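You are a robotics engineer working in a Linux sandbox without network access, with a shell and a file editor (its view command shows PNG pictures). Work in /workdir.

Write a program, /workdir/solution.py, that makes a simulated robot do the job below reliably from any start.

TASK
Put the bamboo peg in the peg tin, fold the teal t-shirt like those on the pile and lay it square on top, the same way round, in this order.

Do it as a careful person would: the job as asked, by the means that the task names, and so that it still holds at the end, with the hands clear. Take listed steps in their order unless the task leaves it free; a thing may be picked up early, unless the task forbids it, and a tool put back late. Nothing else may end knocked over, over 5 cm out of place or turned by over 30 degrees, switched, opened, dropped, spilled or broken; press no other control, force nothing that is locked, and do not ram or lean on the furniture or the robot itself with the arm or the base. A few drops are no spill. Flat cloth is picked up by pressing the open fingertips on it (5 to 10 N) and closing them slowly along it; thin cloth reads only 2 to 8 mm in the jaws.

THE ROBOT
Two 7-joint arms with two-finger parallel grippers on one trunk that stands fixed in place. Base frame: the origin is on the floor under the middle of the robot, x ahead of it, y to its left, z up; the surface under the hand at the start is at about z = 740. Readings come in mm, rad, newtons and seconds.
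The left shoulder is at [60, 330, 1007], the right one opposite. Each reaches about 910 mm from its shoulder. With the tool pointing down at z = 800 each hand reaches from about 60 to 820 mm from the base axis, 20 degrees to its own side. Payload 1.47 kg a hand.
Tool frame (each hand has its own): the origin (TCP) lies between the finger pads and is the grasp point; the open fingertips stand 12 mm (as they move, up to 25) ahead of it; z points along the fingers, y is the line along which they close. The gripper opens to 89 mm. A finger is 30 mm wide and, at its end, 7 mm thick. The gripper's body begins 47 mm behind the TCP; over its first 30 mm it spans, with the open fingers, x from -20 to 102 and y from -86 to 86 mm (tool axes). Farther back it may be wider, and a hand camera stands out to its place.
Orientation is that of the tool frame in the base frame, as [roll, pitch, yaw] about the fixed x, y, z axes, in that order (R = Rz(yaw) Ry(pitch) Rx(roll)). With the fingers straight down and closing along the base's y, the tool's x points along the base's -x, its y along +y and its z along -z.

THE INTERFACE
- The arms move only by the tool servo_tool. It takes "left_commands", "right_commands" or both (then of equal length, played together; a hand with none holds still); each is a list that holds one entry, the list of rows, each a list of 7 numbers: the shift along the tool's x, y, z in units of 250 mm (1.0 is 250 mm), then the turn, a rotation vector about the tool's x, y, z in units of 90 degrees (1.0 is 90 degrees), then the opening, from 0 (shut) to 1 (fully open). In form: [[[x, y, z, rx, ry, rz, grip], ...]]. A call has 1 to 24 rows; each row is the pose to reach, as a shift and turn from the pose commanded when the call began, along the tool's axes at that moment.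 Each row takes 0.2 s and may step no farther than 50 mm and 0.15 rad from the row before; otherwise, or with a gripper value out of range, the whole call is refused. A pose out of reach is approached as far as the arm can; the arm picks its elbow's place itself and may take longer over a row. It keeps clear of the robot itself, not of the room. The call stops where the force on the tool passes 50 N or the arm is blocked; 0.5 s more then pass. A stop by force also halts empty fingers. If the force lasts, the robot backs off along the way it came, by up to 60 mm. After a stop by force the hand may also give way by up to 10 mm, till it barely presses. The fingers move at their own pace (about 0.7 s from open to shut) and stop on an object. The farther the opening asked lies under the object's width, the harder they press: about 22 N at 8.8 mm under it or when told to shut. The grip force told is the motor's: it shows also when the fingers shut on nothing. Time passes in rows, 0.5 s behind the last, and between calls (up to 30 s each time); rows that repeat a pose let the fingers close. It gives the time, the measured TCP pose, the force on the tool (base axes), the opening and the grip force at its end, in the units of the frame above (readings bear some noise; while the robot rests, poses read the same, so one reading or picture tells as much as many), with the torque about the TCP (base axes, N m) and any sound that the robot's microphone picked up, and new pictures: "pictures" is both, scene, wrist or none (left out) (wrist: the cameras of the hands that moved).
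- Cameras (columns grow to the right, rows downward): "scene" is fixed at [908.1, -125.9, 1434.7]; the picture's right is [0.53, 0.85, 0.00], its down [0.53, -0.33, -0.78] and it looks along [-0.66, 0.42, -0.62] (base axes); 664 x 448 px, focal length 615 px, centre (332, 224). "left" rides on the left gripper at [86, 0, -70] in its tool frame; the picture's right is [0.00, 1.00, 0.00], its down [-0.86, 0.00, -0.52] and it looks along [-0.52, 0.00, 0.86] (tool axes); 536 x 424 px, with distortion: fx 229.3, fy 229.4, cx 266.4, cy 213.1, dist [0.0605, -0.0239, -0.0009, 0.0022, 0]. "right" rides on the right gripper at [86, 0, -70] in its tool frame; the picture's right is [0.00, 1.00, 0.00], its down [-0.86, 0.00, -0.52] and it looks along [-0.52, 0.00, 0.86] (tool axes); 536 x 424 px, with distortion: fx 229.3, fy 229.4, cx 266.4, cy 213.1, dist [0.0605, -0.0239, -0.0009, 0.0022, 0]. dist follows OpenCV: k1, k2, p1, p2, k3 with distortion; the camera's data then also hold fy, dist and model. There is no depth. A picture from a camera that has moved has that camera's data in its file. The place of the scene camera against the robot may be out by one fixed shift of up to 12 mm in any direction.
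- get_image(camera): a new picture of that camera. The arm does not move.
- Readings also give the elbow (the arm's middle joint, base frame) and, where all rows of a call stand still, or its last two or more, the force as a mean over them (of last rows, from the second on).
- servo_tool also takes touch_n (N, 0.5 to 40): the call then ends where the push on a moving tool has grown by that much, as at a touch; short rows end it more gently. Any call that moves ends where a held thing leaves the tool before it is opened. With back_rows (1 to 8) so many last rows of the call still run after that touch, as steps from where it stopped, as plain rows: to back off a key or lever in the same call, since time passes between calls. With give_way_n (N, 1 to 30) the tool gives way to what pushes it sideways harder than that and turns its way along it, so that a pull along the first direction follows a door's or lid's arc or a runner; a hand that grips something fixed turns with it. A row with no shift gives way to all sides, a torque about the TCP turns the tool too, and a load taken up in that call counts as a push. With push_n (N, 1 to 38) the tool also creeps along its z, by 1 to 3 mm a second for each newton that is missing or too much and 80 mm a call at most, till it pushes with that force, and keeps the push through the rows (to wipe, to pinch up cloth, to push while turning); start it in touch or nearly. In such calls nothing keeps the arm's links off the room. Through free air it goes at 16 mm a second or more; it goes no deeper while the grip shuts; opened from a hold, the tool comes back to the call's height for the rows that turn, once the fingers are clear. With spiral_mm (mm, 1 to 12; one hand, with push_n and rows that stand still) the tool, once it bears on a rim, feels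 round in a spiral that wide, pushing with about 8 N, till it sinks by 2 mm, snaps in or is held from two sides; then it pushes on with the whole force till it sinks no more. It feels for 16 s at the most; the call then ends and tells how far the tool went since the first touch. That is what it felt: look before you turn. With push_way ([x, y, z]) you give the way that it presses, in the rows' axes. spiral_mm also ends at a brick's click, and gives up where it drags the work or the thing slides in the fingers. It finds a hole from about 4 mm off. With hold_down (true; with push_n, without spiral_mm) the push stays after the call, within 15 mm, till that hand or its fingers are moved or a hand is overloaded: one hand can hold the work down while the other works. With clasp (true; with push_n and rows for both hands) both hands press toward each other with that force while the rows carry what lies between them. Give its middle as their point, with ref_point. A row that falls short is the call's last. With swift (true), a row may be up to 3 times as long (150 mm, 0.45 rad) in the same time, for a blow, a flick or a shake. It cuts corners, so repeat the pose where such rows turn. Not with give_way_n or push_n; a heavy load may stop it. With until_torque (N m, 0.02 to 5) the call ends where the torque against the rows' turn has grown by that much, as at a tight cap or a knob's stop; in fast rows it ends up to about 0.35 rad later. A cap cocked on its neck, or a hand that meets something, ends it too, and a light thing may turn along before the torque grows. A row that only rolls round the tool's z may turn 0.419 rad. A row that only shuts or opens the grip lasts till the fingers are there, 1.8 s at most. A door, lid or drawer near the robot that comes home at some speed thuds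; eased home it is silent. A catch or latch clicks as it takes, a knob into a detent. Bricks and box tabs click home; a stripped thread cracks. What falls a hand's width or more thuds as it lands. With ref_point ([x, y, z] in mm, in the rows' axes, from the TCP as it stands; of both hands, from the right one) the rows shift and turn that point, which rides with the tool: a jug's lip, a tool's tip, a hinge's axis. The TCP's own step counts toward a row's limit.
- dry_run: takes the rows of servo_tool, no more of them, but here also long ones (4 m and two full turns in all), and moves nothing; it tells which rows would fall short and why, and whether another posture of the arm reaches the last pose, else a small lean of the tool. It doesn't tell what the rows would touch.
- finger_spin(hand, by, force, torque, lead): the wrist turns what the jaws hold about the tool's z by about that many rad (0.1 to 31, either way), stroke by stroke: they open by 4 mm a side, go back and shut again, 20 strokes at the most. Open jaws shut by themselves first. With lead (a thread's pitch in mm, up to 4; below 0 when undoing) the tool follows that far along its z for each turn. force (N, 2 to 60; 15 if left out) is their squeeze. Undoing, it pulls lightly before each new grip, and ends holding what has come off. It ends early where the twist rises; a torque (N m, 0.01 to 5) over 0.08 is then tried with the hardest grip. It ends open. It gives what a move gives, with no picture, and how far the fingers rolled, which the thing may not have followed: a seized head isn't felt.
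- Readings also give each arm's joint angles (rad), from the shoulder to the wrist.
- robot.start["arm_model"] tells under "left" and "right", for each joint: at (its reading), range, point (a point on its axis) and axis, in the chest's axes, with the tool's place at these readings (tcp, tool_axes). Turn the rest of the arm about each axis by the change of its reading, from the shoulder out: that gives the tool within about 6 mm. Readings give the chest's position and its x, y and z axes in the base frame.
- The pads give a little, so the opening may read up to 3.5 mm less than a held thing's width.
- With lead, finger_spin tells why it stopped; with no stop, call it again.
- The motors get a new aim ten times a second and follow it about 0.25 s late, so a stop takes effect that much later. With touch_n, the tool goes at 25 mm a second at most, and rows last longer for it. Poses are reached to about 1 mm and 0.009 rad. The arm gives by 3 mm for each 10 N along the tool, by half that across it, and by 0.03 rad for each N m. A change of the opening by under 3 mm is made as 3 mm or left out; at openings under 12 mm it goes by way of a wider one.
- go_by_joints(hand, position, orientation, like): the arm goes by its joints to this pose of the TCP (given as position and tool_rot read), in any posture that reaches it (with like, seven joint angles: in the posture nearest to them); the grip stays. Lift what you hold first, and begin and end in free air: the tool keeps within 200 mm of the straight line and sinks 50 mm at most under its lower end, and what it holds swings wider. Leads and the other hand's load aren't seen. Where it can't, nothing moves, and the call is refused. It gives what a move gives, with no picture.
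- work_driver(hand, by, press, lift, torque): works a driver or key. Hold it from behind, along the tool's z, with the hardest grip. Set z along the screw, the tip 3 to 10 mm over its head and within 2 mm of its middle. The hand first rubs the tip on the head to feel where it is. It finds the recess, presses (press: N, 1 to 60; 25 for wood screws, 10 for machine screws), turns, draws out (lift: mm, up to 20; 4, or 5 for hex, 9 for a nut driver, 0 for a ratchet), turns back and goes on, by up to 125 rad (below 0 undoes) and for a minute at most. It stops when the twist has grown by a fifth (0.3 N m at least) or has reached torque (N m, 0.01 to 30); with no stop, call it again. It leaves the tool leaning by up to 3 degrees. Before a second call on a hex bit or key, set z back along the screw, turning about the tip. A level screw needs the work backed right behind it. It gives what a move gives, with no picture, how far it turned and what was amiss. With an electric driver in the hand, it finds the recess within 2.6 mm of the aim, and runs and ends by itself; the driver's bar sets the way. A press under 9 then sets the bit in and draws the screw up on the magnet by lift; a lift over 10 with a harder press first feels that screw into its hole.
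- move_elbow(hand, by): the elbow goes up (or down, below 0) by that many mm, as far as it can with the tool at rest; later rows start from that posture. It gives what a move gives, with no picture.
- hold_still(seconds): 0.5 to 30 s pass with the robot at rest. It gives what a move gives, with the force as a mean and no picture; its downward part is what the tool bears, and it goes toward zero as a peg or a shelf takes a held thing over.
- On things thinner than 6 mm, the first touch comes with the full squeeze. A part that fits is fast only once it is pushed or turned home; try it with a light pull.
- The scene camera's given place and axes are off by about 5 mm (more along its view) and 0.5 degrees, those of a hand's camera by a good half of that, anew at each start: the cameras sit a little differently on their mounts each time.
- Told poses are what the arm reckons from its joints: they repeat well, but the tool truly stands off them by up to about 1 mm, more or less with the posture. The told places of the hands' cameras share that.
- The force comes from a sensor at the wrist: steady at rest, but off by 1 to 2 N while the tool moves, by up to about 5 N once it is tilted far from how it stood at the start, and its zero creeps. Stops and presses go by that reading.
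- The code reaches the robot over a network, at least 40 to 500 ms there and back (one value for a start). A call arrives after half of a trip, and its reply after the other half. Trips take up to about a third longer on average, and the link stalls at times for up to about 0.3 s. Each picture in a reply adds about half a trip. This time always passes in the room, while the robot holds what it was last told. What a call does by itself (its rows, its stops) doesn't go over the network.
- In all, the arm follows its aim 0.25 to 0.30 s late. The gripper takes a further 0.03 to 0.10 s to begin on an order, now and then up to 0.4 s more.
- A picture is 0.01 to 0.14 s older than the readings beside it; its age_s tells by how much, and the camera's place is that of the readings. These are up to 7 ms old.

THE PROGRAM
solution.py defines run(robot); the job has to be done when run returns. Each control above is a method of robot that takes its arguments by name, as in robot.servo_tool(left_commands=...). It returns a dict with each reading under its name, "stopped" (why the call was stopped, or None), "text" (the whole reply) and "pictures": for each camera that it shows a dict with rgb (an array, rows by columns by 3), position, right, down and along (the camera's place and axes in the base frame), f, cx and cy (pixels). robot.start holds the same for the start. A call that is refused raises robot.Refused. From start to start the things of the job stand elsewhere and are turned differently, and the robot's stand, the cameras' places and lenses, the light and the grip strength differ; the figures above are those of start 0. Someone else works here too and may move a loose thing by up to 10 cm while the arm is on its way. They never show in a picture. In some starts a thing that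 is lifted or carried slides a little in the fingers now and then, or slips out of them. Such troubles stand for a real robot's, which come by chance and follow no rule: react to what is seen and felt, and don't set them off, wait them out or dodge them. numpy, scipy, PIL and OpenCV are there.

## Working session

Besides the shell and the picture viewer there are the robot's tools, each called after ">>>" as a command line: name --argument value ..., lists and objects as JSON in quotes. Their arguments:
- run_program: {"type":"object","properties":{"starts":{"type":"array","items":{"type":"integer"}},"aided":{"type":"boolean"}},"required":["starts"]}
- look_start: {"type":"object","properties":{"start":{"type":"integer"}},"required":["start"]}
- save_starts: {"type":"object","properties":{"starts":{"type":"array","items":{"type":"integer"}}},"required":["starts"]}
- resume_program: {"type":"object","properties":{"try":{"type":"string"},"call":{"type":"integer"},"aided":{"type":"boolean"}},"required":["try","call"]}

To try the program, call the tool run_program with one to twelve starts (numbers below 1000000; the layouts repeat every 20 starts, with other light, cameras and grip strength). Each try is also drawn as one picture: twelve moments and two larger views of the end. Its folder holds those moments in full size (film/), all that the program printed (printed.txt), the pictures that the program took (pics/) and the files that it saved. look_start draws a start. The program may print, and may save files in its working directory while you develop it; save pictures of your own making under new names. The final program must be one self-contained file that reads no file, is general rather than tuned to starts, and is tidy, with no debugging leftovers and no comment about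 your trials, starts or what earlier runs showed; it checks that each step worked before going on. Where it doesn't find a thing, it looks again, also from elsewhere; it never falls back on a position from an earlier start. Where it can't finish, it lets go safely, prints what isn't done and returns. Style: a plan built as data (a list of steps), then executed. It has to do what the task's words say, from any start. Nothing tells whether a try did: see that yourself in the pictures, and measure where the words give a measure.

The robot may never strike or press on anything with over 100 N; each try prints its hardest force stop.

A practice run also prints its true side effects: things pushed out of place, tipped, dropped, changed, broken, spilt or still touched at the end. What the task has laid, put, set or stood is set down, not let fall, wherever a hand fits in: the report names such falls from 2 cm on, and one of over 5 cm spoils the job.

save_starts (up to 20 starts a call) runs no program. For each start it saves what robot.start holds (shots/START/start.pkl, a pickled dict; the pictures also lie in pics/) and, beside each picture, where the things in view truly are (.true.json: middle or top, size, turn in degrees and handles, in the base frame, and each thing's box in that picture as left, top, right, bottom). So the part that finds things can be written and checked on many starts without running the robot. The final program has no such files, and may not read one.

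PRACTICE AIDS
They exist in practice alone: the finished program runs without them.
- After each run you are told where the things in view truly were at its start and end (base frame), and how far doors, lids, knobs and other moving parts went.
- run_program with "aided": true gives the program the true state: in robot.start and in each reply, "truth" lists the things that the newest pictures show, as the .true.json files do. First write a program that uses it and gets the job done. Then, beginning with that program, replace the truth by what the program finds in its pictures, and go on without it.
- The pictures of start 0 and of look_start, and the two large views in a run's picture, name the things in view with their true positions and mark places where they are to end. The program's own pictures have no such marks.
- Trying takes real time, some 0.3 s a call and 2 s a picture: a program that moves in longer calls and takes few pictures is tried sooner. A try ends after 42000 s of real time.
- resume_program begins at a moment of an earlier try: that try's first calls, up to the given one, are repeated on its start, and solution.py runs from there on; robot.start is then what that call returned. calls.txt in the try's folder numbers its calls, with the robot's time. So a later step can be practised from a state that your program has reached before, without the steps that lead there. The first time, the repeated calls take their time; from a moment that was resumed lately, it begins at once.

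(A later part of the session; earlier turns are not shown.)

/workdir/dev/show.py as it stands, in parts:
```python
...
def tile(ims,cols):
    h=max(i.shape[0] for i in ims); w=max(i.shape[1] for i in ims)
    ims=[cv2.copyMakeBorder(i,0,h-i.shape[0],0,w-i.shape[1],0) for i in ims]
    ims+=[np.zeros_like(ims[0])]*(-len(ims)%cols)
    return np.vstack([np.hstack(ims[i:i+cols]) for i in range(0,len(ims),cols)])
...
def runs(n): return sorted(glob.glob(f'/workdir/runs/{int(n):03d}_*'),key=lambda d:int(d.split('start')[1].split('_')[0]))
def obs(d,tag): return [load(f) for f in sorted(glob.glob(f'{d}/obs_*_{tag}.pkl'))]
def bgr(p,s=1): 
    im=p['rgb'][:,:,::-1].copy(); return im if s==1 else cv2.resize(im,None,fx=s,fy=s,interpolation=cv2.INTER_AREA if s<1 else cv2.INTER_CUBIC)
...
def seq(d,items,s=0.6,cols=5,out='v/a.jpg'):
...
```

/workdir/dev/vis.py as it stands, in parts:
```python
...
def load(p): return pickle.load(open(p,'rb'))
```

View /workdir/v/a.jpg

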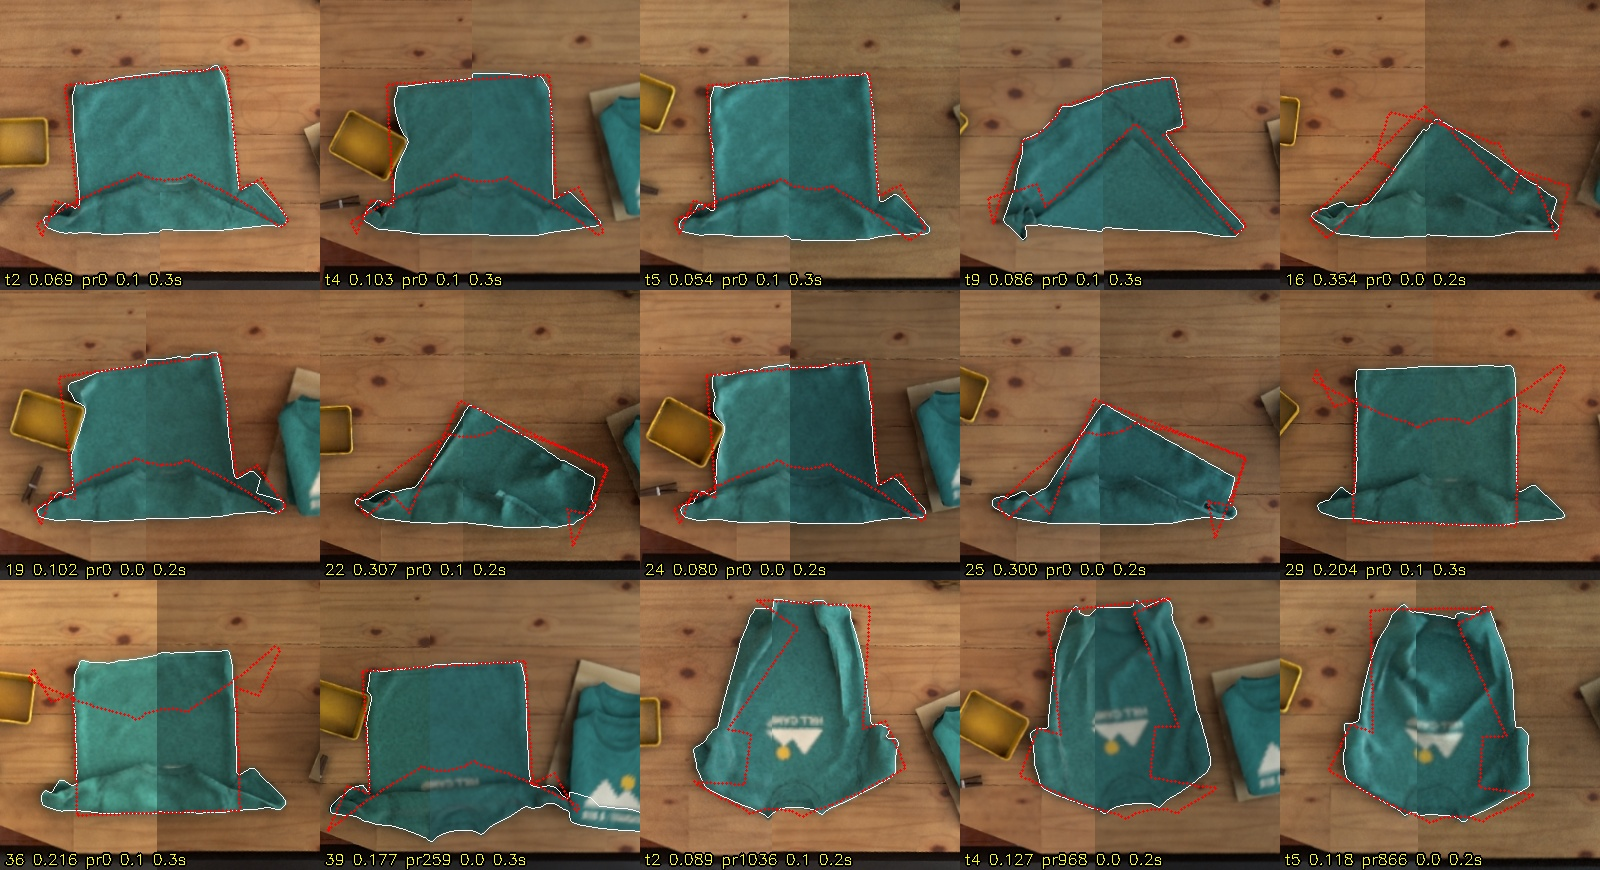

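View /workdir/start0/pics/000_scene.png

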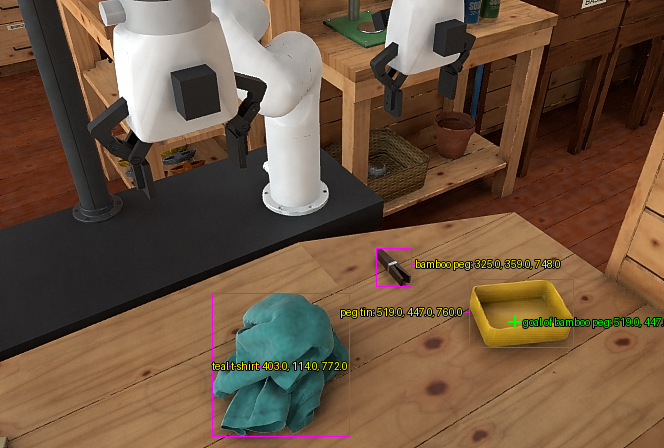

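```bash
cd /workdir; cat dev/vis.py dev/show.py dev/fake.py dev/kin.py; cat shots/0/*scene*.true.json 2>/dev/null | head -80; ls shots/0 shots/0/pics
```

```text
import numpy as np, cv2, pickle
def project(pic,P):
    P=np.asarray(P,float); d=P-np.asarray(pic['position'])
    z=d@np.asarray(pic['along']); zz=np.maximum(z,1e-3)
    x=d@np.asarray(pic['right'])/zz; y=d@np.asarray(pic['down'])/zz
    ok=z>1
    if 'dist' in pic:
        k1,k2,p1,p2,k3=pic['dist']; r2=x*x+y*y; ok=ok&(r2<3.0)
        g=1+k1*r2+k2*r2*r2+k3*r2**3
        x,y=x*g+2*p1*x*y+p2*(r2+2*x*x),y*g+p1*(r2+2*y*y)+2*p2*x*y
    u=pic['f']*x+pic['cx']; v=pic.get('fy',pic['f'])*y+pic['cy']
    return np.where(ok,u,-1e4),np.where(ok,v,-1e4)
def ortho(pic,z=740,xr=(150,950),yr=(-600,700),res=1.):
    xs=np.arange(xr[1],xr[0],-res); ys=np.arange(yr[1],yr[0],-res)
    X,Y=np.meshgrid(xs,ys,indexing='ij')
    u,v=project(pic,np.stack([X,Y,np.full_like(X,z,dtype=float)],-1))
    return cv2.remap(np.ascontiguousarray(pic['rgb'][:,:,::-1]),u.astype('f4'),v.astype('f4'),cv2.INTER_CUBIC)
def grid(im,xr,yr,res=1.,step=100):
    for x in range(int(np.ceil(xr[0]/step))*step,xr[1],step):
        r=int((xr[1]-x)/res); cv2.line(im,(0,r),(12,r),(255,255,255),1); cv2.putText(im,str(x),(14,r+4),0,0.4,(255,255,255),1)
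        for y in range(int(np.ceil(yr[0]/step))*step,yr[1],step):
            cv2.drawMarker(im,(int((yr[1]-y)/res),r),(255,255,255),cv2.MARKER_CROSS,5)
    for y in range(int(np.ceil(yr[0]/step))*step,yr[1],step):
        c=int((yr[1]-y)/res); cv2.putText(im,str(y),(c-12,12),0,0.4,(255,255,255),1)
    return im
def load(p): return pickle.load(open(p,'rb'))
import sys,glob,os; sys.path.insert(0,'/workdir/dev')
from vis import *
def tile(ims,cols):
    h=max(i.shape[0] for i in ims); w=max(i.shape[1] for i in ims)
    ims=[cv2.copyMakeBorder(i,0,h-i.shape[0],0,w-i.shape[1],0) for i in ims]
    ims+=[np.zeros_like(ims[0])]*(-len(ims)%cols)
    return np.vstack([np.hstack(ims[i:i+cols]) for i in range(0,len(ims),cols)])
def lab(im,t): 
    im=np.ascontiguousarray(im); cv2.putText(im,t,(4,im.shape[0]-6),0,0.5,(0,0,0),3); cv2.putText(im,t,(4,im.shape[0]-6),0,0.5,(0,255,255),1); return im
def runs(n): return sorted(glob.glob(f'/workdir/runs/{int(n):03d}_*'),key=lambda d:int(d.split('start')[1].split('_')[0]))
def obs(d,tag): return [load(f) for f in sorted(glob.glob(f'{d}/obs_*_{tag}.pkl'))]
def bgr(p,s=1): 
    im=p['rgb'][:,:,::-1].copy(); return im if s==1 else cv2.resize(im,None,fx=s,fy=s,interpolation=cv2.INTER_AREA if s<1 else cv2.INTER_CUBIC)
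def shirt(o):
    for t in o.get('truth') or []:
        if t['name']=='teal t-shirt' and 'own_corners' in t: return t
def stage(n,tags,cam='right',xr=(180,720),half=270,res=2.0,cols=6,out='v/a.jpg',only=None,z=745):
    ims=[]
    for tag in tags:
      for d in runs(n):
        s=int(d.split('start')[1].split('_')[0])
        if only and s not in only: continue
        o=obs(d,tag)
        if not o: ims.append(lab(np.zeros((50,50,3),'u1'),str(s))); continue
        o=o[-1]; t=shirt(o); c=t['centre'][1] if t else 50; yr=(int(c-half),int(c+half))
        im=ortho(o['pictures'][cam],z=z,xr=xr,yr=yr,res=res)
        if t:
            for k,p in enumerate(t['own_corners']+[t['neck']]): cv2.putText(im,'HHSSN'[k],(int((yr[1]-p[1])/res)-4,int((xr[1]-p[0])/res)+4),0,0.35,(0,0,255),1)
        ims.append(lab(im,f'{s} {tag}'))
    cv2.imwrite(out,tile(ims,cols))
def seq(d,items,s=0.6,cols=5,out='v/a.jpg'):
    ims=[]
    for f in sorted(glob.glob(f'{d}/obs_*.pkl')):
        tag=os.path.basename(f)[8:-4]
        for t,c in items:
            if t==tag:
                o=load(f)
                for cam in c.split():
                    if cam in o['pictures']:
                        im=bgr(o['pictures'][cam]); im=cv2.resize(im,(int(536*s),int(424*s)),interpolation=cv2.INTER_AREA)
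                        ims.append(lab(im,f"{d.split('start')[1]} {os.path.basename(f)[5:7]} {tag} {cam}"))
    if out: cv2.imwrite(out,tile(ims,cols))
    return ims
"""Kinematic stand-in for the robot: catches crashes, too-long rows and joint limits."""
import sys,os,json,pickle,copy,runpy,numpy as np
sys.path.insert(0,'/workdir/dev')
from kin import *
class Refused(Exception): pass
class Fake:
    Refused=Refused
    def __init__(s,n,start=None):
        s.start=start or pickle.load(open(f'/workdir/shots/{n%20}/start.pkl','rb'))
        if 'truth' not in s.start:
            s.start['truth']=sum((json.load(open(f'/workdir/shots/{n%20}/pics/000_{c}.true.json'))['things'] for c in('scene','left','right')),[])
        s.K={h:Kin(h) for h in HANDS}; s.q={h:np.array(s.start[h+'_joint angles']) for h in HANDS}
        s.p={h:np.array(s.start[h+'_position']) for h in HANDS}; s.R={h:Rot.from_euler('xyz',s.start[h+'_tool_rot']).as_matrix() for h in HANDS}
        s.g={h:s.start[h+'_grip_width'] for h in HANDS}; s.t=0; s.n=0
    def reply(s,pics=None,stop=None):
        o={k:v for k,v in s.start.items() if k!='pictures'}; o['time']=s.t; o['stopped']=stop; o['text']=''; o['pictures']=s.start['pictures'] if pics else {}
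        for h in HANDS:
            o[h+'_position']=list(s.p[h]); o[h+'_tool_rot']=list(Rot.from_matrix(s.R[h]).as_euler('xyz')); o[h+'_grip_width']=max(s.g[h],4.); o[h+'_joint angles']=list(s.q[h])
        return o
    def servo_tool(s,left_commands=None,right_commands=None,pictures=None,swift=False,touch_n=None,**kw):
        s.n+=1; stop=None; N=0
        for h,c in (('left',left_commands),('right',right_commands)):
            if c is None: continue
            rows=np.array(c[0]); assert 1<=len(rows)<=24; N=len(rows)
            p0,R0=s.p[h],s.R[h]; k=3 if swift else 1; warned=False
            for i,r in enumerate(rows):
                p=p0+R0@r[:3]*250; R=R0@Rot.from_rotvec(r[3:6]*np.pi/2).as_matrix()
                v=Rot.from_matrix(s.R[h].T@R).as_rotvec(); lim=0.419 if np.linalg.norm(v[:2])<1e-3 else 0.15*k
                if np.linalg.norm(p-s.p[h])>50*k or np.linalg.norm(v)>lim or not 0<=r[6]<=1: raise Refused(f'call {s.n} row {i+1} {h} {np.linalg.norm(p-s.p[h])} {v}')
                if touch_n and p[2]<764: stop='touch'; break
                q=s.q[h]; K=s.K[h]
                p1,R1,P,A=K.fk(q); J=np.vstack([np.cross(A,p1-P).T/300,A.T]); nul=np.linalg.svd(J)[2][-1]
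                gr=-np.array([0,0,1,0,0.3,0,0])*q-((q-K.rng.mean(1))/(np.ptp(K.rng,axis=1)/2))**7*2
                q,ok=K.ik(p,R,q+nul*np.clip(nul@gr*0.2,-.05,.05))
                if not ok and not warned: print(f'!! call {s.n} row {i+1} {h} unreachable',np.round(p),np.round(q,2),file=sys.stderr); warned=True
                s.q[h]=q; s.p[h]=p; s.R[h]=R; s.g[h]=r[6]*88.8
        s.t+=N*.2+.7
        return s.reply(pictures,stop)
    def get_image(s,camera): s.t+=.3; return s.reply(True)
    def hold_still(s,seconds): s.t+=seconds; return s.reply()
if __name__=='__main__':
    import io,contextlib
    for n in map(int,sys.argv[1:]):
        d=f'/tmp/fake/000_start{n}'; os.makedirs(d,exist_ok=True); os.chdir(d)
        f=Fake(n); print('start',n,file=sys.stderr)
        with contextlib.redirect_stdout(io.StringIO()): runpy.run_path('/workdir/solution.py')['run'](f)
        print('   time',round(f.t),'calls',f.n,file=sys.stderr)
import numpy as np, pickle
from scipy.spatial.transform import Rotation as Rot
from lib0 import *
S=pickle.load(open('/workdir/shots/0/start.pkl','rb'))
def rod(a,t):
    K=np.array([[0,-a[2],a[1]],[a[2],0,-a[0]],[-a[1],a[0],0]]); return np.eye(3)+np.sin(t)*K+(1-np.cos(t))*K@K
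class Kin:
    def __init__(s,h,S=S):
        m=S['arm_model'][h]; s.at=np.array(m['at']); s.rng=np.array(m['range']); s.pt=np.array(m['point'])+[0,0,1007]; s.ax=np.array(m['axis']); s.ax/=np.linalg.norm(s.ax,axis=1)[:,None]
        s.tcp=np.array(m['tcp'])+[0,0,1007]; s.R=np.array(m['tool_axes']).T
    def fk(s,q):
        R=np.eye(3); t=np.zeros(3); P=[];A=[]
        for i in range(7):
            P.append(R@s.pt[i]+t); A.append(R@s.ax[i])
            Ri=rod(s.ax[i],q[i]-s.at[i]); t=t+R@(s.pt[i]-Ri@s.pt[i]); R=R@Ri
        return R@s.tcp+t,R@s.R,np.array(P),np.array(A)
    def ik(s,p,R,q,it=60):
        q=np.array(q,float)
        for k in range(it):
            p0,R0,P,A=s.fk(q)
            e=np.r_[(p-p0)/300,Rot.from_matrix(R@R0.T).as_rotvec()]
            if np.abs(e).max()<2e-3: return q,True
            n=np.linalg.norm(e); e=e*min(1,0.3/n)
            J=np.vstack([np.cross(A,p0-P).T/300,A.T])
            for _ in range(3):
                dq=J.T@np.linalg.solve(J@J.T+1e-3*np.eye(6),e)
                bad=((q+dq<s.rng[:,0])|(q+dq>s.rng[:,1]))&(np.abs(J).sum(0)>0)
                if not bad.any(): break
                J[:,bad]=0
            q=np.clip(q+dq,s.rng[:,0],s.rng[:,1])
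        return q,False
shots/0:
pics
start.pkl

shots/0/pics:
000_left.json
000_left.png
000_left.true.json
000_right.json
000_right.png
000_right.true.json
000_scene.json
000_scene.png
000_scene.true.json
```

```bash
cd /workdir; python3 - <<'E'
import sys; sys.path.insert(0,'dev')
from show import *
import json
d=runs(5)[0]; print(d)
for f in sorted(glob.glob(d+'/obs_*')): print(os.path.basename(f),end=' ')
o=obs(d,'survey')[0]
for t in o['truth']: print(json.dumps(t))
ims=[]
for d in runs(5)[:3]:
    o=obs(d,'survey')[0]
    ims+= [bgr(o['pictures']['left']),bgr(o['pictures']['right'])]
    o=obs(d,'final')
    if o: ims+=[bgr(o[0]['pictures']['right'])]
cv2.imwrite('v/a.jpg',tile(ims,3))
E
cat runs/005_start2/printed.txt | tail -20; ls runs/005_start2; tail -5 runs/005_start2/log.txt
```

```text
/workdir/runs/005_start2
obs_000_survey.pkl obs_001_turn.pkl obs_002_heap_close.pkl obs_003_lift.pkl obs_004_hang_right.pkl obs_005_in.pkl obs_006_close.pkl obs_007_spread.pkl obs_008_lay1.pkl obs_009_rel1.pkl obs_010_look1.pkl obs_011_hem_close.pkl obs_012_hemup.pkl obs_013_lay2.pkl obs_014_hemin.pkl obs_015_rel2.pkl obs_016_look2.pkl obs_017_sleeve_close.pkl obs_018_sleevein.pkl obs_019_rel3.pkl obs_020_sleeve_close.pkl obs_021_sleevein.pkl obs_022_rel3.pkl obs_023_look3.pkl obs_024_end_close.pkl obs_025_half.pkl obs_026_rel4.pkl obs_027_look4.pkl obs_028_packet_close.pkl obs_029_packetup.pkl obs_030_watch.pkl obs_031_overpile.pkl obs_032_place.pkl obs_033_rel5.pkl obs_034_final.pkl {"name": "bamboo peg", "centre": [328.0, 426.0, 748.0], "size": [80.0, 18.0, 16.0], "yaw": -56.0, "tilt": 0, "foot_top_z": [740.0, 756.0]}
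{"name": "peg tin", "top": [445.0, 389.0, 744.0], "size": [114.0, 80.0], "yaw": -88.0}
{"name": "teal t-shirt", "centre": [403.0, 114.0, 772.0], "corners": [[332.0, 214.0, 743.0], [302.0, 165.0, 744.0], [450.0, -4.0, 748.0], [502.0, 70.0, 742.0]], "top_z": 851.0, "own_corners": [[324.0, 110.0, 741.0], [396.0, 118.0, 741.0], [452.0, 16.0, 741.0], [348.0, 191.0, 741.0]], "lies_open": 0.21, "neck": [487.0, 92.0, 745.0]}
{"name": "folded teal t-shirt", "centre": [385.0, -335.0, 780.0], "size": [189.0, 229.0, 21.0], "yaw": -66.0, "tilt": 0, "foot_top_z": [770.0, 791.0]}
{"name": "peg tin", "centre": [445.0, 389.0, 760.0], "size": [125.0, 90.0, 40.0], "yaw": -88.0, "tilt": 0, "foot_top_z": [740.0, 780.0]}
calls.txt
film
film.png
log.txt
obs_000_survey.pkl
obs_001_turn.pkl
obs_002_heap_close.pkl
obs_003_lift.pkl
obs_004_hang_right.pkl
obs_005_in.pkl
obs_006_close.pkl
obs_007_spread.pkl
obs_008_lay1.pkl
obs_009_rel1.pkl
obs_010_look1.pkl
obs_011_hem_close.pkl
obs_012_hemup.pkl
obs_013_lay2.pkl
obs_014_hemin.pkl
obs_015_rel2.pkl
obs_016_look2.pkl
obs_017_sleeve_close.pkl
obs_018_sleevein.pkl
obs_019_rel3.pkl
obs_020_sleeve_close.pkl
obs_021_sleevein.pkl
obs_022_rel3.pkl
obs_023_look3.pkl
obs_024_end_close.pkl
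obs_025_half.pkl
obs_026_rel4.pkl
obs_027_look4.pkl
obs_028_packet_close.pkl
obs_029_packetup.pkl
obs_030_watch.pkl
obs_031_overpile.pkl
obs_032_place.pkl
obs_033_rel5.pkl
obs_034_final.pkl
pics
printed.txt
solution.py
      obs 32 own [[460, -364, 792], [459, -268, 792], [272, -223, 759], [229, -267, 755]] neck [305.0, -187.0, 742.0] open 0.34 top 841.0
46 [rel5] t=148.1 wall=3178 l:[400, 180, 980] F[0.4, 0.1, 0.2] w88.4 r:[504, -282, 865] F[-0.3, -0.7, 0.0] w40.0 
      obs 33 own [[460, -364, 792], [459, -268, 792], [272, -223, 759], [228, -267, 755]] neck [305.0, -187.0, 742.0] open 0.34 top 841.0
47 [final] t=152.0 wall=3188 l:[399, 65, 1000] F[0.3, 0.3, 0.2] w88.4 r:[446, -335, 1029] F[-0.1, -0.5, 0.4] w88.8 
      obs 34 own [[460, -364, 792], [459, -268, 792], [272, -223, 759], [228, -267, 755]] neck [305.0, -187.0, 742.0] open 0.34 top 841.0
```

View /workdir/v/a.jpg

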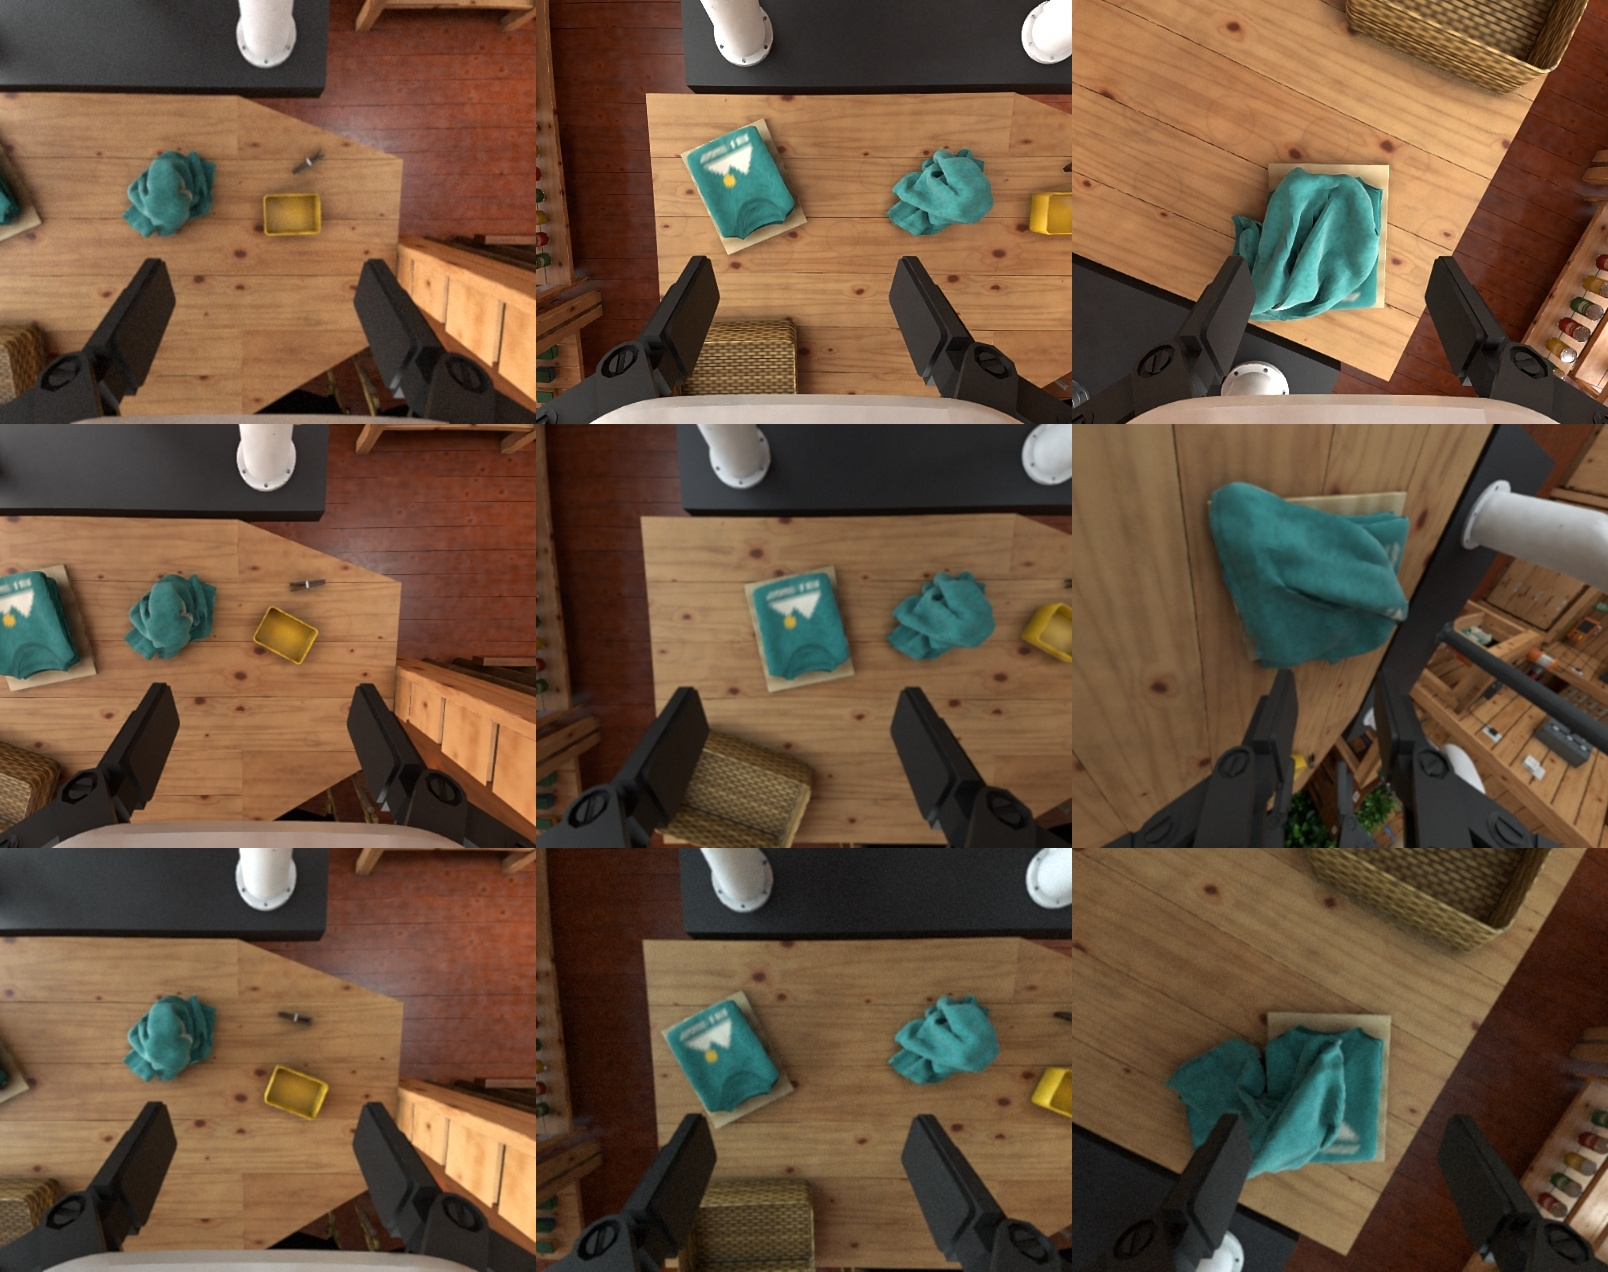

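```bash
cd /workdir; for d in runs/005_*; do echo $d; grep -A1 -E '\[look[1-4]\]' $d/log.txt | grep obs | cut -c1-170; done; head -30 runs/005_start5/log.txt | cut -c1-200
```

```text
runs/005_start16
      obs 10 own [[332, -166, 742], [493, 74, 750], [301, 307, 753], [267, -163, 752]] neck [335.0, 79.0, 752.0] open 0.43 top 782.0
      obs 16 own [[671, -58, 742], [661, 152, 750], [341, 205, 745], [644, -58, 741]] neck [406.0, -32.0, 742.0] open 0.59 top 781.0
      obs 27 own [[483, -9, 776], [404, 128, 781], [370, 200, 746], [649, -109, 741]] neck [412.0, -41.0, 742.0] open 0.45 top 792.0
runs/005_start19
      obs 10 own [[601, 15, 745], [538, 316, 743], [290, 364, 758], [288, -112, 750]] neck [360.0, 125.0, 746.0] open 0.73 top 776.0
      obs 16 own [[676, 35, 742], [485, -26, 742], [318, 97, 748], [347, -78, 750]] neck [311.0, -9.0, 742.0] open 0.4 top 792.0
      obs 23 own [[661, 18, 742], [479, -24, 742], [308, 106, 744], [342, 48, 800]] neck [325.0, -2.0, 766.0] open 0.32 top 817.0
      obs 27 own [[437, 1, 785], [494, -14, 757], [316, 106, 744], [353, 32, 772]] neck [323.0, -10.0, 756.0] open 0.21 top 833.0
runs/005_start2
      obs 10 own [[592, -15, 756], [561, 267, 742], [297, 319, 760], [281, -153, 746]] neck [359.0, 86.0, 746.0] open 0.74 top 771.0
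      obs 16 own [[683, -50, 743], [669, 134, 748], [387, 237, 750], [373, -125, 741]] neck [269.0, 54.0, 742.0] open 0.82 top 784.0
      obs 23 own [[656, -59, 751], [638, 179, 742], [384, 97, 775], [368, -20, 761]] neck [288.0, 45.0, 742.0] open 0.52 top 789.0
      obs 27 own [[270, -58, 742], [345, 137, 787], [377, 95, 769], [363, -21, 759]] neck [287.0, 45.0, 742.0] open 0.25 top 802.0
runs/005_start22
      obs 10 own [[350, -170, 742], [494, 77, 750], [298, 305, 755], [287, -160, 741]] neck [328.0, 70.0, 758.0] open 0.46 top 781.0
      obs 16 own [[665, -68, 751], [664, 154, 757], [385, 220, 751], [366, -87, 741]] neck [254.0, 65.0, 742.0] open 0.84 top 776.0
      obs 23 own [[661, -88, 759], [643, 201, 750], [421, 169, 752], [373, -81, 741]] neck [252.0, 62.0, 742.0] open 0.77 top 787.0
      obs 27 own [[299, -86, 774], [321, 157, 776], [419, 167, 753], [375, -83, 741]] neck [255.0, 59.0, 742.0] open 0.36 top 803.0
runs/005_start24
      obs 10 own [[592, 14, 746], [554, 317, 742], [293, 365, 755], [277, -109, 750]] neck [353.0, 129.0, 746.0] open 0.74 top 764.0
      obs 16 own [[658, 35, 760], [662, 178, 748], [386, 298, 741], [369, -50, 741]] neck [261.0, 130.0, 742.0] open 0.8 top 774.0
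      obs 23 own [[643, 30, 745], [639, 175, 749], [402, 177, 754], [392, -9, 741]] neck [256.0, 124.0, 742.0] open 0.57 top 781.0
      obs 27 own [[300, -16, 755], [288, 136, 780], [398, 182, 753], [392, -9, 741]] neck [255.0, 124.0, 742.0] open 0.29 top 810.0
runs/005_start25
      obs 10 own [[353, -174, 742], [507, 93, 747], [305, 303, 750], [277, -170, 752]] neck [348.0, 71.0, 746.0] open 0.46 top 776.0
      obs 16 own [[690, -50, 742], [672, 176, 743], [389, 227, 751], [361, -133, 748]] neck [261.0, 73.0, 742.0] open 0.85 top 772.0
      obs 23 own [[681, -62, 745], [641, 202, 742], [425, 175, 747], [367, -34, 769]] neck [261.0, 77.0, 742.0] open 0.63 top 785.0
      obs 27 own [[254, -66, 761], [313, 96, 748], [426, 177, 747], [360, -26, 758]] neck [265.0, 73.0, 742.0] open 0.37 top 795.0
runs/005_start29
      obs 10 own [[578, -64, 742], [567, 252, 750], [294, 312, 755], [279, -161, 757]] neck [345.0, 73.0, 746.0] open 0.73 top 767.0
      obs 16 own [[678, -21, 742], [651, 116, 766], [382, 248, 748], [354, -85, 741]] neck [263.0, 38.0, 742.0] open 0.76 top 780.0
      obs 23 own [[676, -43, 742], [644, 115, 766], [410, 112, 762], [361, -71, 741]] neck [258.0, 35.0, 742.0] open 0.63 top 786.0
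      obs 27 own [[316, -36, 767], [232, 127, 750], [398, 104, 761], [360, -74, 741]] neck [258.0, 35.0, 742.0] open 0.32 top 800.0
runs/005_start36
      obs 10 own [[586, -45, 747], [562, 251, 742], [300, 320, 760], [272, -152, 749]] neck [351.0, 83.0, 747.0] open 0.74 top 766.0
      obs 16 own [[677, -34, 742], [665, 122, 743], [388, 188, 750], [403, -89, 742]] neck [264.0, 67.0, 742.0] open 0.76 top 783.0
      obs 23 own [[661, -72, 742], [652, 172, 743], [384, 164, 768], [419, -72, 754]] neck [285.0, 70.0, 742.0] open 0.67 top 785.0
      obs 27 own [[335, -19, 761], [320, 139, 773], [383, 173, 754], [414, -77, 752]] neck [284.0, 71.0, 742.0] open 0.33 top 788.0
runs/005_start39
      obs 10 own [[564, -22, 742], [548, 280, 742], [272, 344, 752], [282, -105, 784]] neck [223.0, 109.0, 742.0] open 0.75 top 794.0
      obs 16 own [[681, 33, 742], [672, 194, 745], [395, 288, 741], [393, -32, 741]] neck [263.0, 118.0, 742.0] open 0.77 top 779.0
      obs 23 own [[669, -4, 741], [646, 243, 744], [447, 235, 741], [402, -32, 741]] neck [281.0, 118.0, 742.0] open 0.69 top 783.0
runs/005_start4
      obs 10 own [[556, 15, 742], [559, 306, 742], [311, 366, 770], [284, -93, 758]] neck [350.0, 140.0, 747.0] open 0.72 top 776.0
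      obs 16 own [[672, 30, 742], [674, 200, 747], [383, 246, 750], [396, -13, 741]] neck [277.0, 85.0, 742.0] open 0.77 top 780.0
      obs 23 own [[674, 8, 744], [652, 252, 748], [375, 231, 763], [393, -28, 753]] neck [297.0, 75.0, 742.0] open 0.75 top 778.0
runs/005_start5
      obs 10 own [[585, -56, 746], [552, 244, 744], [284, 301, 756], [272, -173, 754]] neck [349.0, 65.0, 746.0] open 0.73 top 769.0
      obs 16 own [[676, -32, 744], [670, 125, 746], [397, 207, 750], [357, -70, 741]] neck [264.0, 60.0, 742.0] open 0.79 top 775.0
      obs 23 own [[660, -96, 742], [645, 200, 750], [412, 147, 767], [357, -75, 754]] neck [283.0, 51.0, 742.0] open 0.73 top 783.0
      obs 27 own [[286, -96, 753], [343, 107, 761], [405, 151, 763], [363, -77, 749]] neck [282.0, 52.0, 742.0] open 0.38 top 806.0
runs/005_start9
      obs 10 own [[269, -189, 742], [451, 38, 750], [278, 260, 772], [569, -37, 748]] neck [480.0, 209.0, 742.0] open 0.65 top 793.0
      obs 16 own [[688, -51, 754], [666, 164, 745], [345, 261, 755], [357, -122, 747]] neck [287.0, 58.0, 742.0] open 0.79 top 778.0
      obs 23 own [[650, -92, 749], [623, 208, 754], [337, 99, 765], [343, -22, 757]] neck [280.0, 61.0, 742.0] open 0.56 top 786.0
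      obs 27 own [[327, -32, 776], [332, 170, 770], [332, 97, 756], [344, -22, 752]] neck [280.0, 61.0, 742.0] open 0.28 top 801.0
('diag', 'corner', 'x', 'collar')
1 [survey] t=3.1 wall=10 l:[431, 330, 1169] F[-0.7, 0.4, -0.8] w88.9 r:[430, -200, 1170] F[0.2, -0.4, -0.4] w88.9 
      obs 0 own [[324, 110, 741], [396, 118, 741], [452, 16, 741], [348, 191, 741]] neck [487.0, 92.0, 745.0] open 0.21 top 851.0
2 [turn] t=8.9 wall=23 l:[446, 110, 1015] F[-0.2, 0.1, -0.2] w49.0 r:[430, -292, 1121] F[0.3, -0.1, 0.1] w88.9 
3 [turn] t=11.7 wall=33 l:[452, 18, 949] F[0.0, 0.0, -0.1] w49.0 r:[429, -330, 1100] F[-0.1, -0.1, -0.2] w88.9 
      obs 1 own [[324, 110, 741], [396, 118, 741], [452, 16, 741], [348, 191, 741]] neck [487.0, 92.0, 745.0] open 0.21 top 851.0
4 [rview] t=14.6 wall=39 l:[452, 18, 949] F[0.0, -0.1, -0.3] w49.0 r:[431, -340, 1141] F[-0.6, -1.1, -0.4] w88.9 
5 [heap_pre] t=16.5 wall=57 l:[453, 18, 755] F[-0.1, -0.1, -0.1] w49.0 r:[431, -340, 1141] F[-1.2, -0.5, -0.4] w88.9 
6 [heap_close] t=21.4 wall=200 l:[453, 17, 742] F[-0.9, -0.1, 5.8] w4.3 r:[431, -340, 1141] F[-1.0, -0.6, -0.3] w88.9 
      obs 2 own [[324, 110, 741], [396, 118, 741], [452, 18, 752], [348, 191, 741]] neck [487.0, 92.0, 745.0] open 0.2 top 850.0
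7 [lift] t=26.7 wall=324 l:[430, 24, 1466] F[-3.4, 0.8, -4.8] w4.3 r:[431, -340, 1141] F[-1.0, -0.9, -0.3] w88.9 
      obs 3 own [[479, -19, 982], [510, 34, 1139], [429, 34, 1467], [386, 45, 995]] neck [433.0, -44.0, 1230.0] open 0.1 top 1489.0
      obs 4 own [[471, -26, 983], [504, 29, 1137], [429, 34, 1467], [383, 51, 995]] neck [389.0, -46.0, 1233.0] open 0.11 top 1489.0
9 [in] t=30.6 wall=453 l:[430, 24, 1466] F[-3.4, 0.8, -4.9] w4.3 r:[386, 66, 1009] F[-1.1, -0.9, -0.8] w70.9 
      obs 5 own [[482, -17, 983], [507, 32, 1139], [429, 34, 1467], [386, 49, 995]] neck [412.0, -47.0, 1231.0] open 0.1 top 1489.0
10 [close] t=33.6 wall=589 l:[430, 24, 1466] F[-3.5, 0.9, -5.0] w4.3 r:[385, 67, 1009] F[-1.1, -1.0, -0.7] w2.5 
      obs 6 own [[481, -16, 982], [504, 32, 1138], [429, 34, 1467], [385, 48, 992]] neck [412.0, -45.0, 1230.0] open 0.1 top 1489.0
11 [spread] t=36.4 wall=714 l:[429, 255, 1200] F[-1.4, -0.8, -1.8] w4.3 r:[431, -154, 1201] F[-0.6, 1.5, -0.3] w2.5 
      obs 7 own [[432, -84, 904], [436, 215, 900], [429, 261, 1207], [430, -179, 1201]] neck [458.0, 50.0, 1156.0] open 0.15 top 1243.0
12 [lay1] t=41.6 wall=933 l:[289, 262, 763] F[-0.8, -1.7, -0.4] w4.3 r:[288, -162, 762] F[-0.5, 1.3, -0.3] w2.5 
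      obs 8 own [[583, -55, 747], [555, 243, 745], [288, 264, 772], [289, -183, 774]] neck [347.0, 68.0, 746.0] open 0.71 top 800.0
13 [rel1] t=43.6 wall=980 l:[290, 277, 822] F[-0.3, -0.1, -0.5] w39.6 r:[290, -177, 822] F[-0.1, -0.3, 0.0] w40.3 
      obs 9 own [[585, -56, 746], [552, 244, 744], [284, 301, 756], [272, -173, 754]] neck [349.0, 65.0, 746.0] open 0.73 top 769.0
14 [look1] t=49.3 wall=991 l:[425, 279, 1072] F[-0.2, -0.5, -0.1] w88.9 r:[424, -83, 1110] F[0.2, -0.1, -0.2] w88.9 
15 [look1] t=50.3 wall=996 l:[430, 280, 1080] F[-0.1, -0.5, -0.2] w88.9 r:[430, -80, 1120] F[0.2, -0.2, -0.6] w88.9 
      obs 10 own [[585, -56, 746], [552, 244, 744], [284, 301, 756], [272, -173, 754]] neck [349.0, 65.0, 746.0] open 0.73 top 769.0
16 [hem_pre] t=54.1 wall=1026 l:[540, 232, 751] F[-0.3, -0.2, -0.3] w54.7 r:[572, -44, 750] F[0.2, -0.4, -0.4] w54.7 
17 [hem_close] t=62.8 wall=1265 l:[543, 231, 743] F[0.8, -1.6, 7.2] w6.1 r:[573, -43, 741] F[-0.8, -0.5, 6.3] w4.0 
      obs 11 own [[575, -42, 751], [547, 235, 749], [294, 302, 756], [283, -170, 754]] neck [359.0, 68.0, 746.0] open 0.67 top 769.0
18 [hemup] t=66.3 wall=1355 l:[260, 189, 1197] F[-1.1, -1.0, -0.8] w4.7 r:[257, -87, 1194] F[-0.1, 1.5, -0.7] w4.0 
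```

```bash
cd /workdir; python3 - <<'E'
import sys; sys.path.insert(0,'dev')
from show import *
ims=[]
for s in (5,9,29,2):
    d=f'/workdir/runs/005_start{s}'
    ims+=seq(d,[('lift','right'),('spread','scene'),('lay1','scene'),('look1','scene'),('look3','scene')],s=0.6,out=None)
cv2.imwrite('v/a.jpg',tile(ims,5))
E
```

```text
(no output)
```

View /workdir/v/a.jpg

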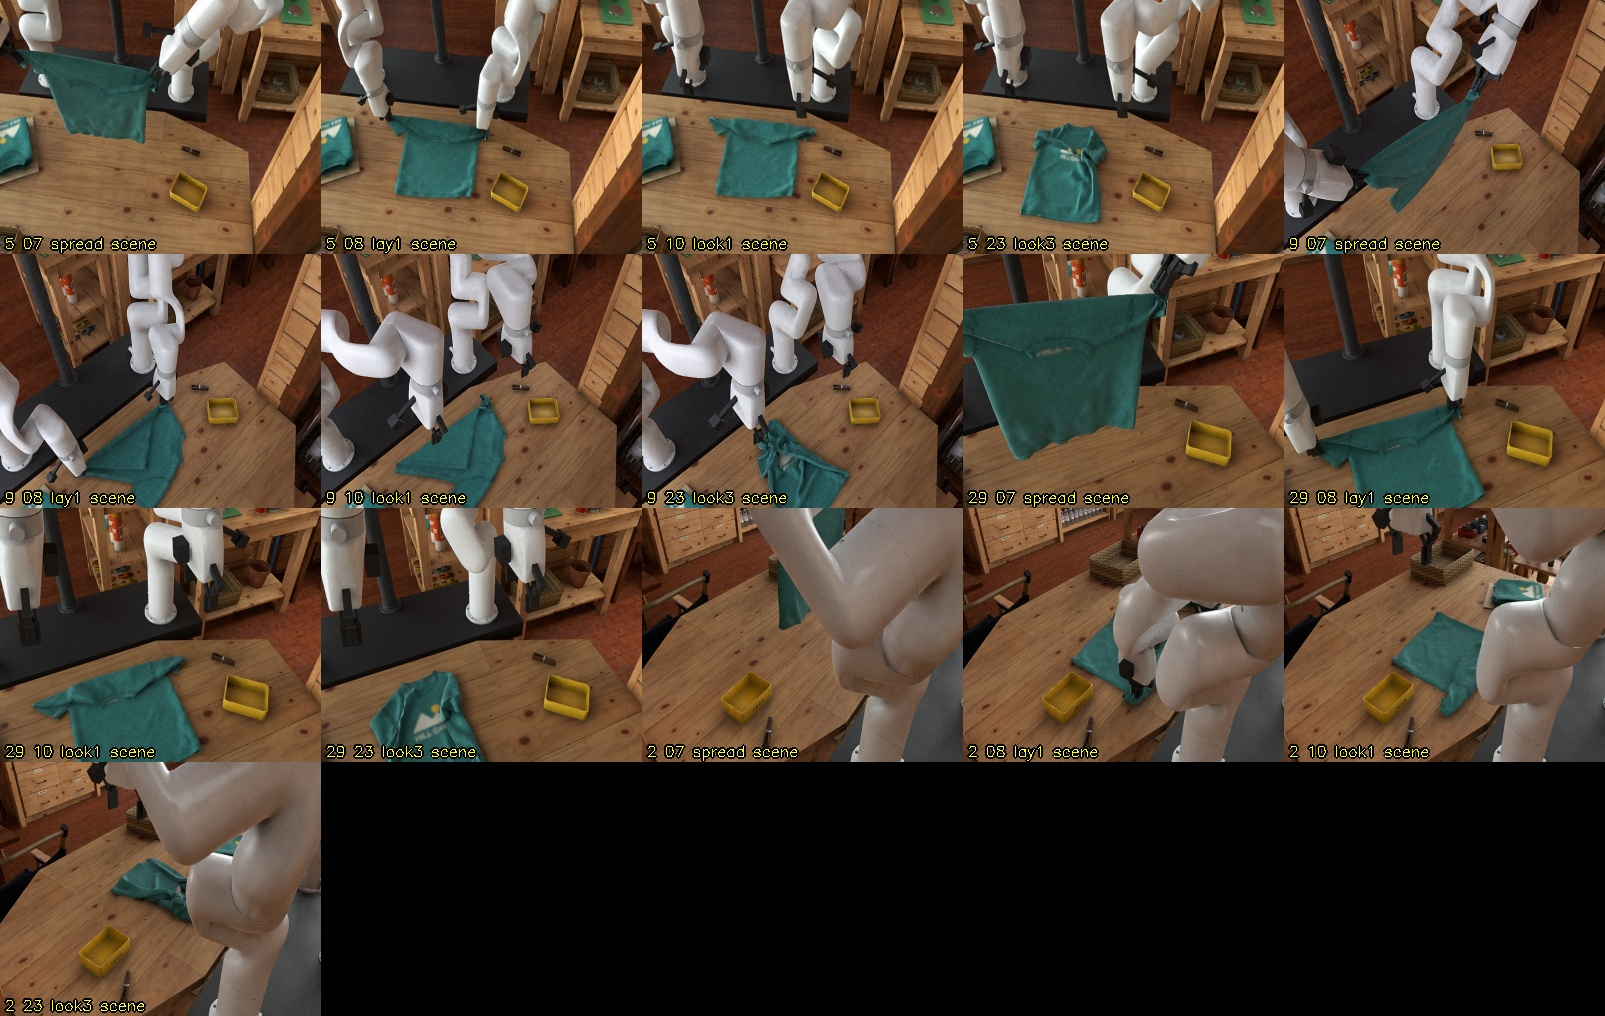

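```bash
cd /workdir; cat > /tmp/lay.py <<'E'
import sys,json,glob,pickle; sys.path.insert(0,'dev')
exec(open('dev/lib1.py').read()); exec(open('dev/see.py').read())
from show import tile,lab
for n in range(20):
    T={}
    for c in('scene','left','right'):
        for t in json.load(open(f'shots/{n}/pics/000_{c}.true.json'))['things']:
            if 'centre' in t and 'size' in t: T[t['name']+str(int(t['centre'][2]))]=t
    S=pickle.load(open(f'shots/{n}/start.pkl','rb'))
    print(n,[(k[:8],int(t['centre'][0]),int(t['centre'][1]),int(t['yaw'])) for k,t in T.items() if '759' not in k],np.round(S['left_position']),np.round(S['right_position']),np.round(S['left_joint angles'],1),np.round(S['right_joint angles'],1))
print(np.round(S['arm_model']['left']['range'],2).tolist(),np.round(S['arm_model']['right']['range'],2).tolist())
E
python3 /tmp/lay.py
```

```text
0 [('bamboo p', 325, 359, 177), ('peg tin7', 519, 447, -115)] [ 305.  404. 1032.] [ 390.   36. 1090.] [-0.7 -0.8  0.3  2.5  0.2  1.5  2.6] [ 0.8  0.1  0.1  1.6 -0.   1.5 -2.3]
1 [('bamboo p', 354, 323, -78), ('peg tin7', 517, 337, -103)] [ 440.  419. 1112.] [ 462.   20. 1025.] [-1.  -0.4  0.6  1.9  0.2  1.5  2.7] [ 0.6  0.2  0.2  1.6 -0.   1.3 -2.4]
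2 [('bamboo p', 328, 426, -56), ('peg tin7', 445, 389, -88)] [ 407.  495. 1064.] [ 463.    8. 1092.] [-1.4 -0.5  0.7  2.1  0.3  1.4  2.4] [ 0.5  0.2  0.2  1.5 -0.   1.5 -2.4]
3 [('bamboo p', 338, 303, 50), ('peg tin7', 501, 314, -91)] [ 409.  369. 1036.] [ 463.   -9. 1085.] [-0.9 -0.6  0.7  2.2  0.3  1.4  2.7] [ 0.5  0.1  0.2  1.5 -0.   1.5 -2.4]
4 [('bamboo p', 325, 427, 99), ('peg tin7', 441, 375, 62), ('folded t', 426, -201, -77), ('shirt bo', 433, -203, -78)] [ 396.  513. 1053.] [ 463.    5. 1088.] [-1.4 -0.5  0.7  2.1  0.3  1.4  2.4] [ 0.5  0.2  0.2  1.5 -0.   1.5 -2.4]
5 [('bamboo p', 354, 397, -103), ('peg tin7', 525, 398, -111)] [ 369.  546. 1075.] [4.630e+02 1.000e+00 1.072e+03] [-0.9 -0.4  0.2  2.1  0.1  1.4  2.5] [ 0.5  0.2  0.2  1.6 -0.   1.4 -2.4]
6 [('bamboo p', 323, 403, -102), ('peg tin7', 452, 324, 63)] [ 397.  478. 1069.] [ 456.   77. 1031.] [-0.8 -0.4  0.3  2.1  0.1  1.4  2.6] [ 0.7  0.3  0.1  1.5 -0.   1.4 -2.3]
7 [('bamboo p', 349, 324, -75), ('peg tin7', 468, 387, -120)] [ 345.  508. 1105.] [ 392.   10. 1110.] [-0.7 -0.5  0.1  2.1  0.1  1.5  2.5] [ 0.7  0.   0.1  1.6 -0.   1.5 -2.3]
8 [('bamboo p', 325, 281, -90), ('peg tin7', 466, 277, -86)] [ 400.  409. 1083.] [ 489.  -68. 1047.] [-0.7 -0.5  0.4  2.1  0.2  1.5  2.7] [ 0.3  0.1  0.3  1.7 -0.   1.3 -2.6]
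9 [('bamboo p', 344, 447, 44), ('peg tin7', 491, 437, -128)] [ 361.  529. 1095.] [ 390.   29. 1106.] [-0.9 -0.4  0.2  2.1  0.1  1.5  2.5] [ 0.7  0.   0.1  1.6 -0.   1.5 -2.3]
10 [('bamboo p', 334, 447, -49), ('peg tin7', 446, 391, 83)] [ 341.  411. 1112.] [ 458.   64. 1016.] [-1.1 -0.7  0.5  2.2  0.3  1.7  2.5] [ 0.7  0.3  0.1  1.5 -0.   1.3 -2.3]
11 [('bamboo p', 326, 371, 24), ('folded t', 408, -181, -62), ('shirt bo', 415, -181, -64), ('peg tin7', 508, 447, -63)] [ 362.  393. 1085.] [ 496.   16. 1028.] [-0.9 -0.7  0.5  2.2  0.3  1.6  2.6] [ 0.5  0.3  0.3  1.5 -0.1  1.4 -2.4]
12 [('bamboo p', 333, 456, -140), ('peg tin7', 495, 388, -91), ('folded t', 378, -201, -84), ('shirt bo', 385, -204, -85)] [ 372.  384. 1070.] [ 462.   29. 1036.] [-1.1 -0.7  0.6  2.2  0.4  1.5  2.6] [ 0.6  0.2  0.2  1.6 -0.   1.3 -2.4]
13 [('bamboo p', 320, 298, 102), ('peg tin7', 433, 271, 84)] [ 408.  443. 1028.] [ 389.  -47. 1064.] [-0.6 -0.4  0.2  2.2  0.1  1.3  2.7] [ 0.6 -0.2  0.1  1.9  0.   1.4 -2.4]
14 [('bamboo p', 333, 372, -55), ('peg tin7', 473, 401, -87), ('folded t', 436, -206, -67), ('shirt bo', 443, -207, -68)] [ 413.  483. 1042.] [ 461.   53. 1004.] [-1.  -0.4  0.5  2.1  0.2  1.3  2.6] [ 0.7  0.3  0.1  1.6 -0.   1.3 -2.4]
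15 [('bamboo p', 331, 273, 177), ('peg tin7', 518, 280, -94)] [ 502.  430. 1067.] [ 496.  -27. 1023.] [-1.  -0.1  0.7  1.9  0.1  1.4  2.9] [ 0.4  0.2  0.3  1.7 -0.1  1.3 -2.5]
16 [('bamboo p', 350, 458, 87), ('peg tin7', 490, 411, -97)] [ 442.  500. 1038.] [ 517.   28. 1026.] [-0.9 -0.2  0.4  2.1  0.1  1.3  2.6] [ 0.5  0.4  0.2  1.4 -0.1  1.4 -2.4]
17 [('bamboo p', 340, 395, -92), ('peg tin7', 451, 374, 14)] [ 386.  493. 1059.] [ 462.   26. 1082.] [-1.1 -0.4  0.5  2.2  0.2  1.4  2.5] [ 0.6  0.2  0.1  1.4 -0.   1.5 -2.4]
18 [('bamboo p', 333, 357, 16), ('peg tin7', 471, 378, -91)] [ 351.  441. 1104.] [ 463.    4. 1054.] [-0.9 -0.6  0.3  2.1  0.2  1.6  2.6] [ 0.5  0.2  0.2  1.6 -0.   1.4 -2.4]
19 [('bamboo p', 342, 386, -23), ('folded t', 412, -203, -104), ('shirt bo', 417, -208, -106), ('peg tin7', 470, 362, -107)] [ 401.  524. 1099.] [ 462.   25. 1015.] [-1.1 -0.3  0.5  2.   0.1  1.5  2.5] [ 0.6  0.2  0.2  1.7 -0.   1.3 -2.4]
[[-3.05, 3.05], [-2.02, 2.06], [-3.05, 3.05], [-0.05, 3.16], [-3.05, 3.05], [-1.66, 3.11], [-3.05, 3.05]] [[-3.05, 3.05], [-2.02, 2.06], [-3.05, 3.05], [-0.05, 3.16], [-3.05, 3.05], [-1.66, 3.11], [-3.05, 3.05]]
```

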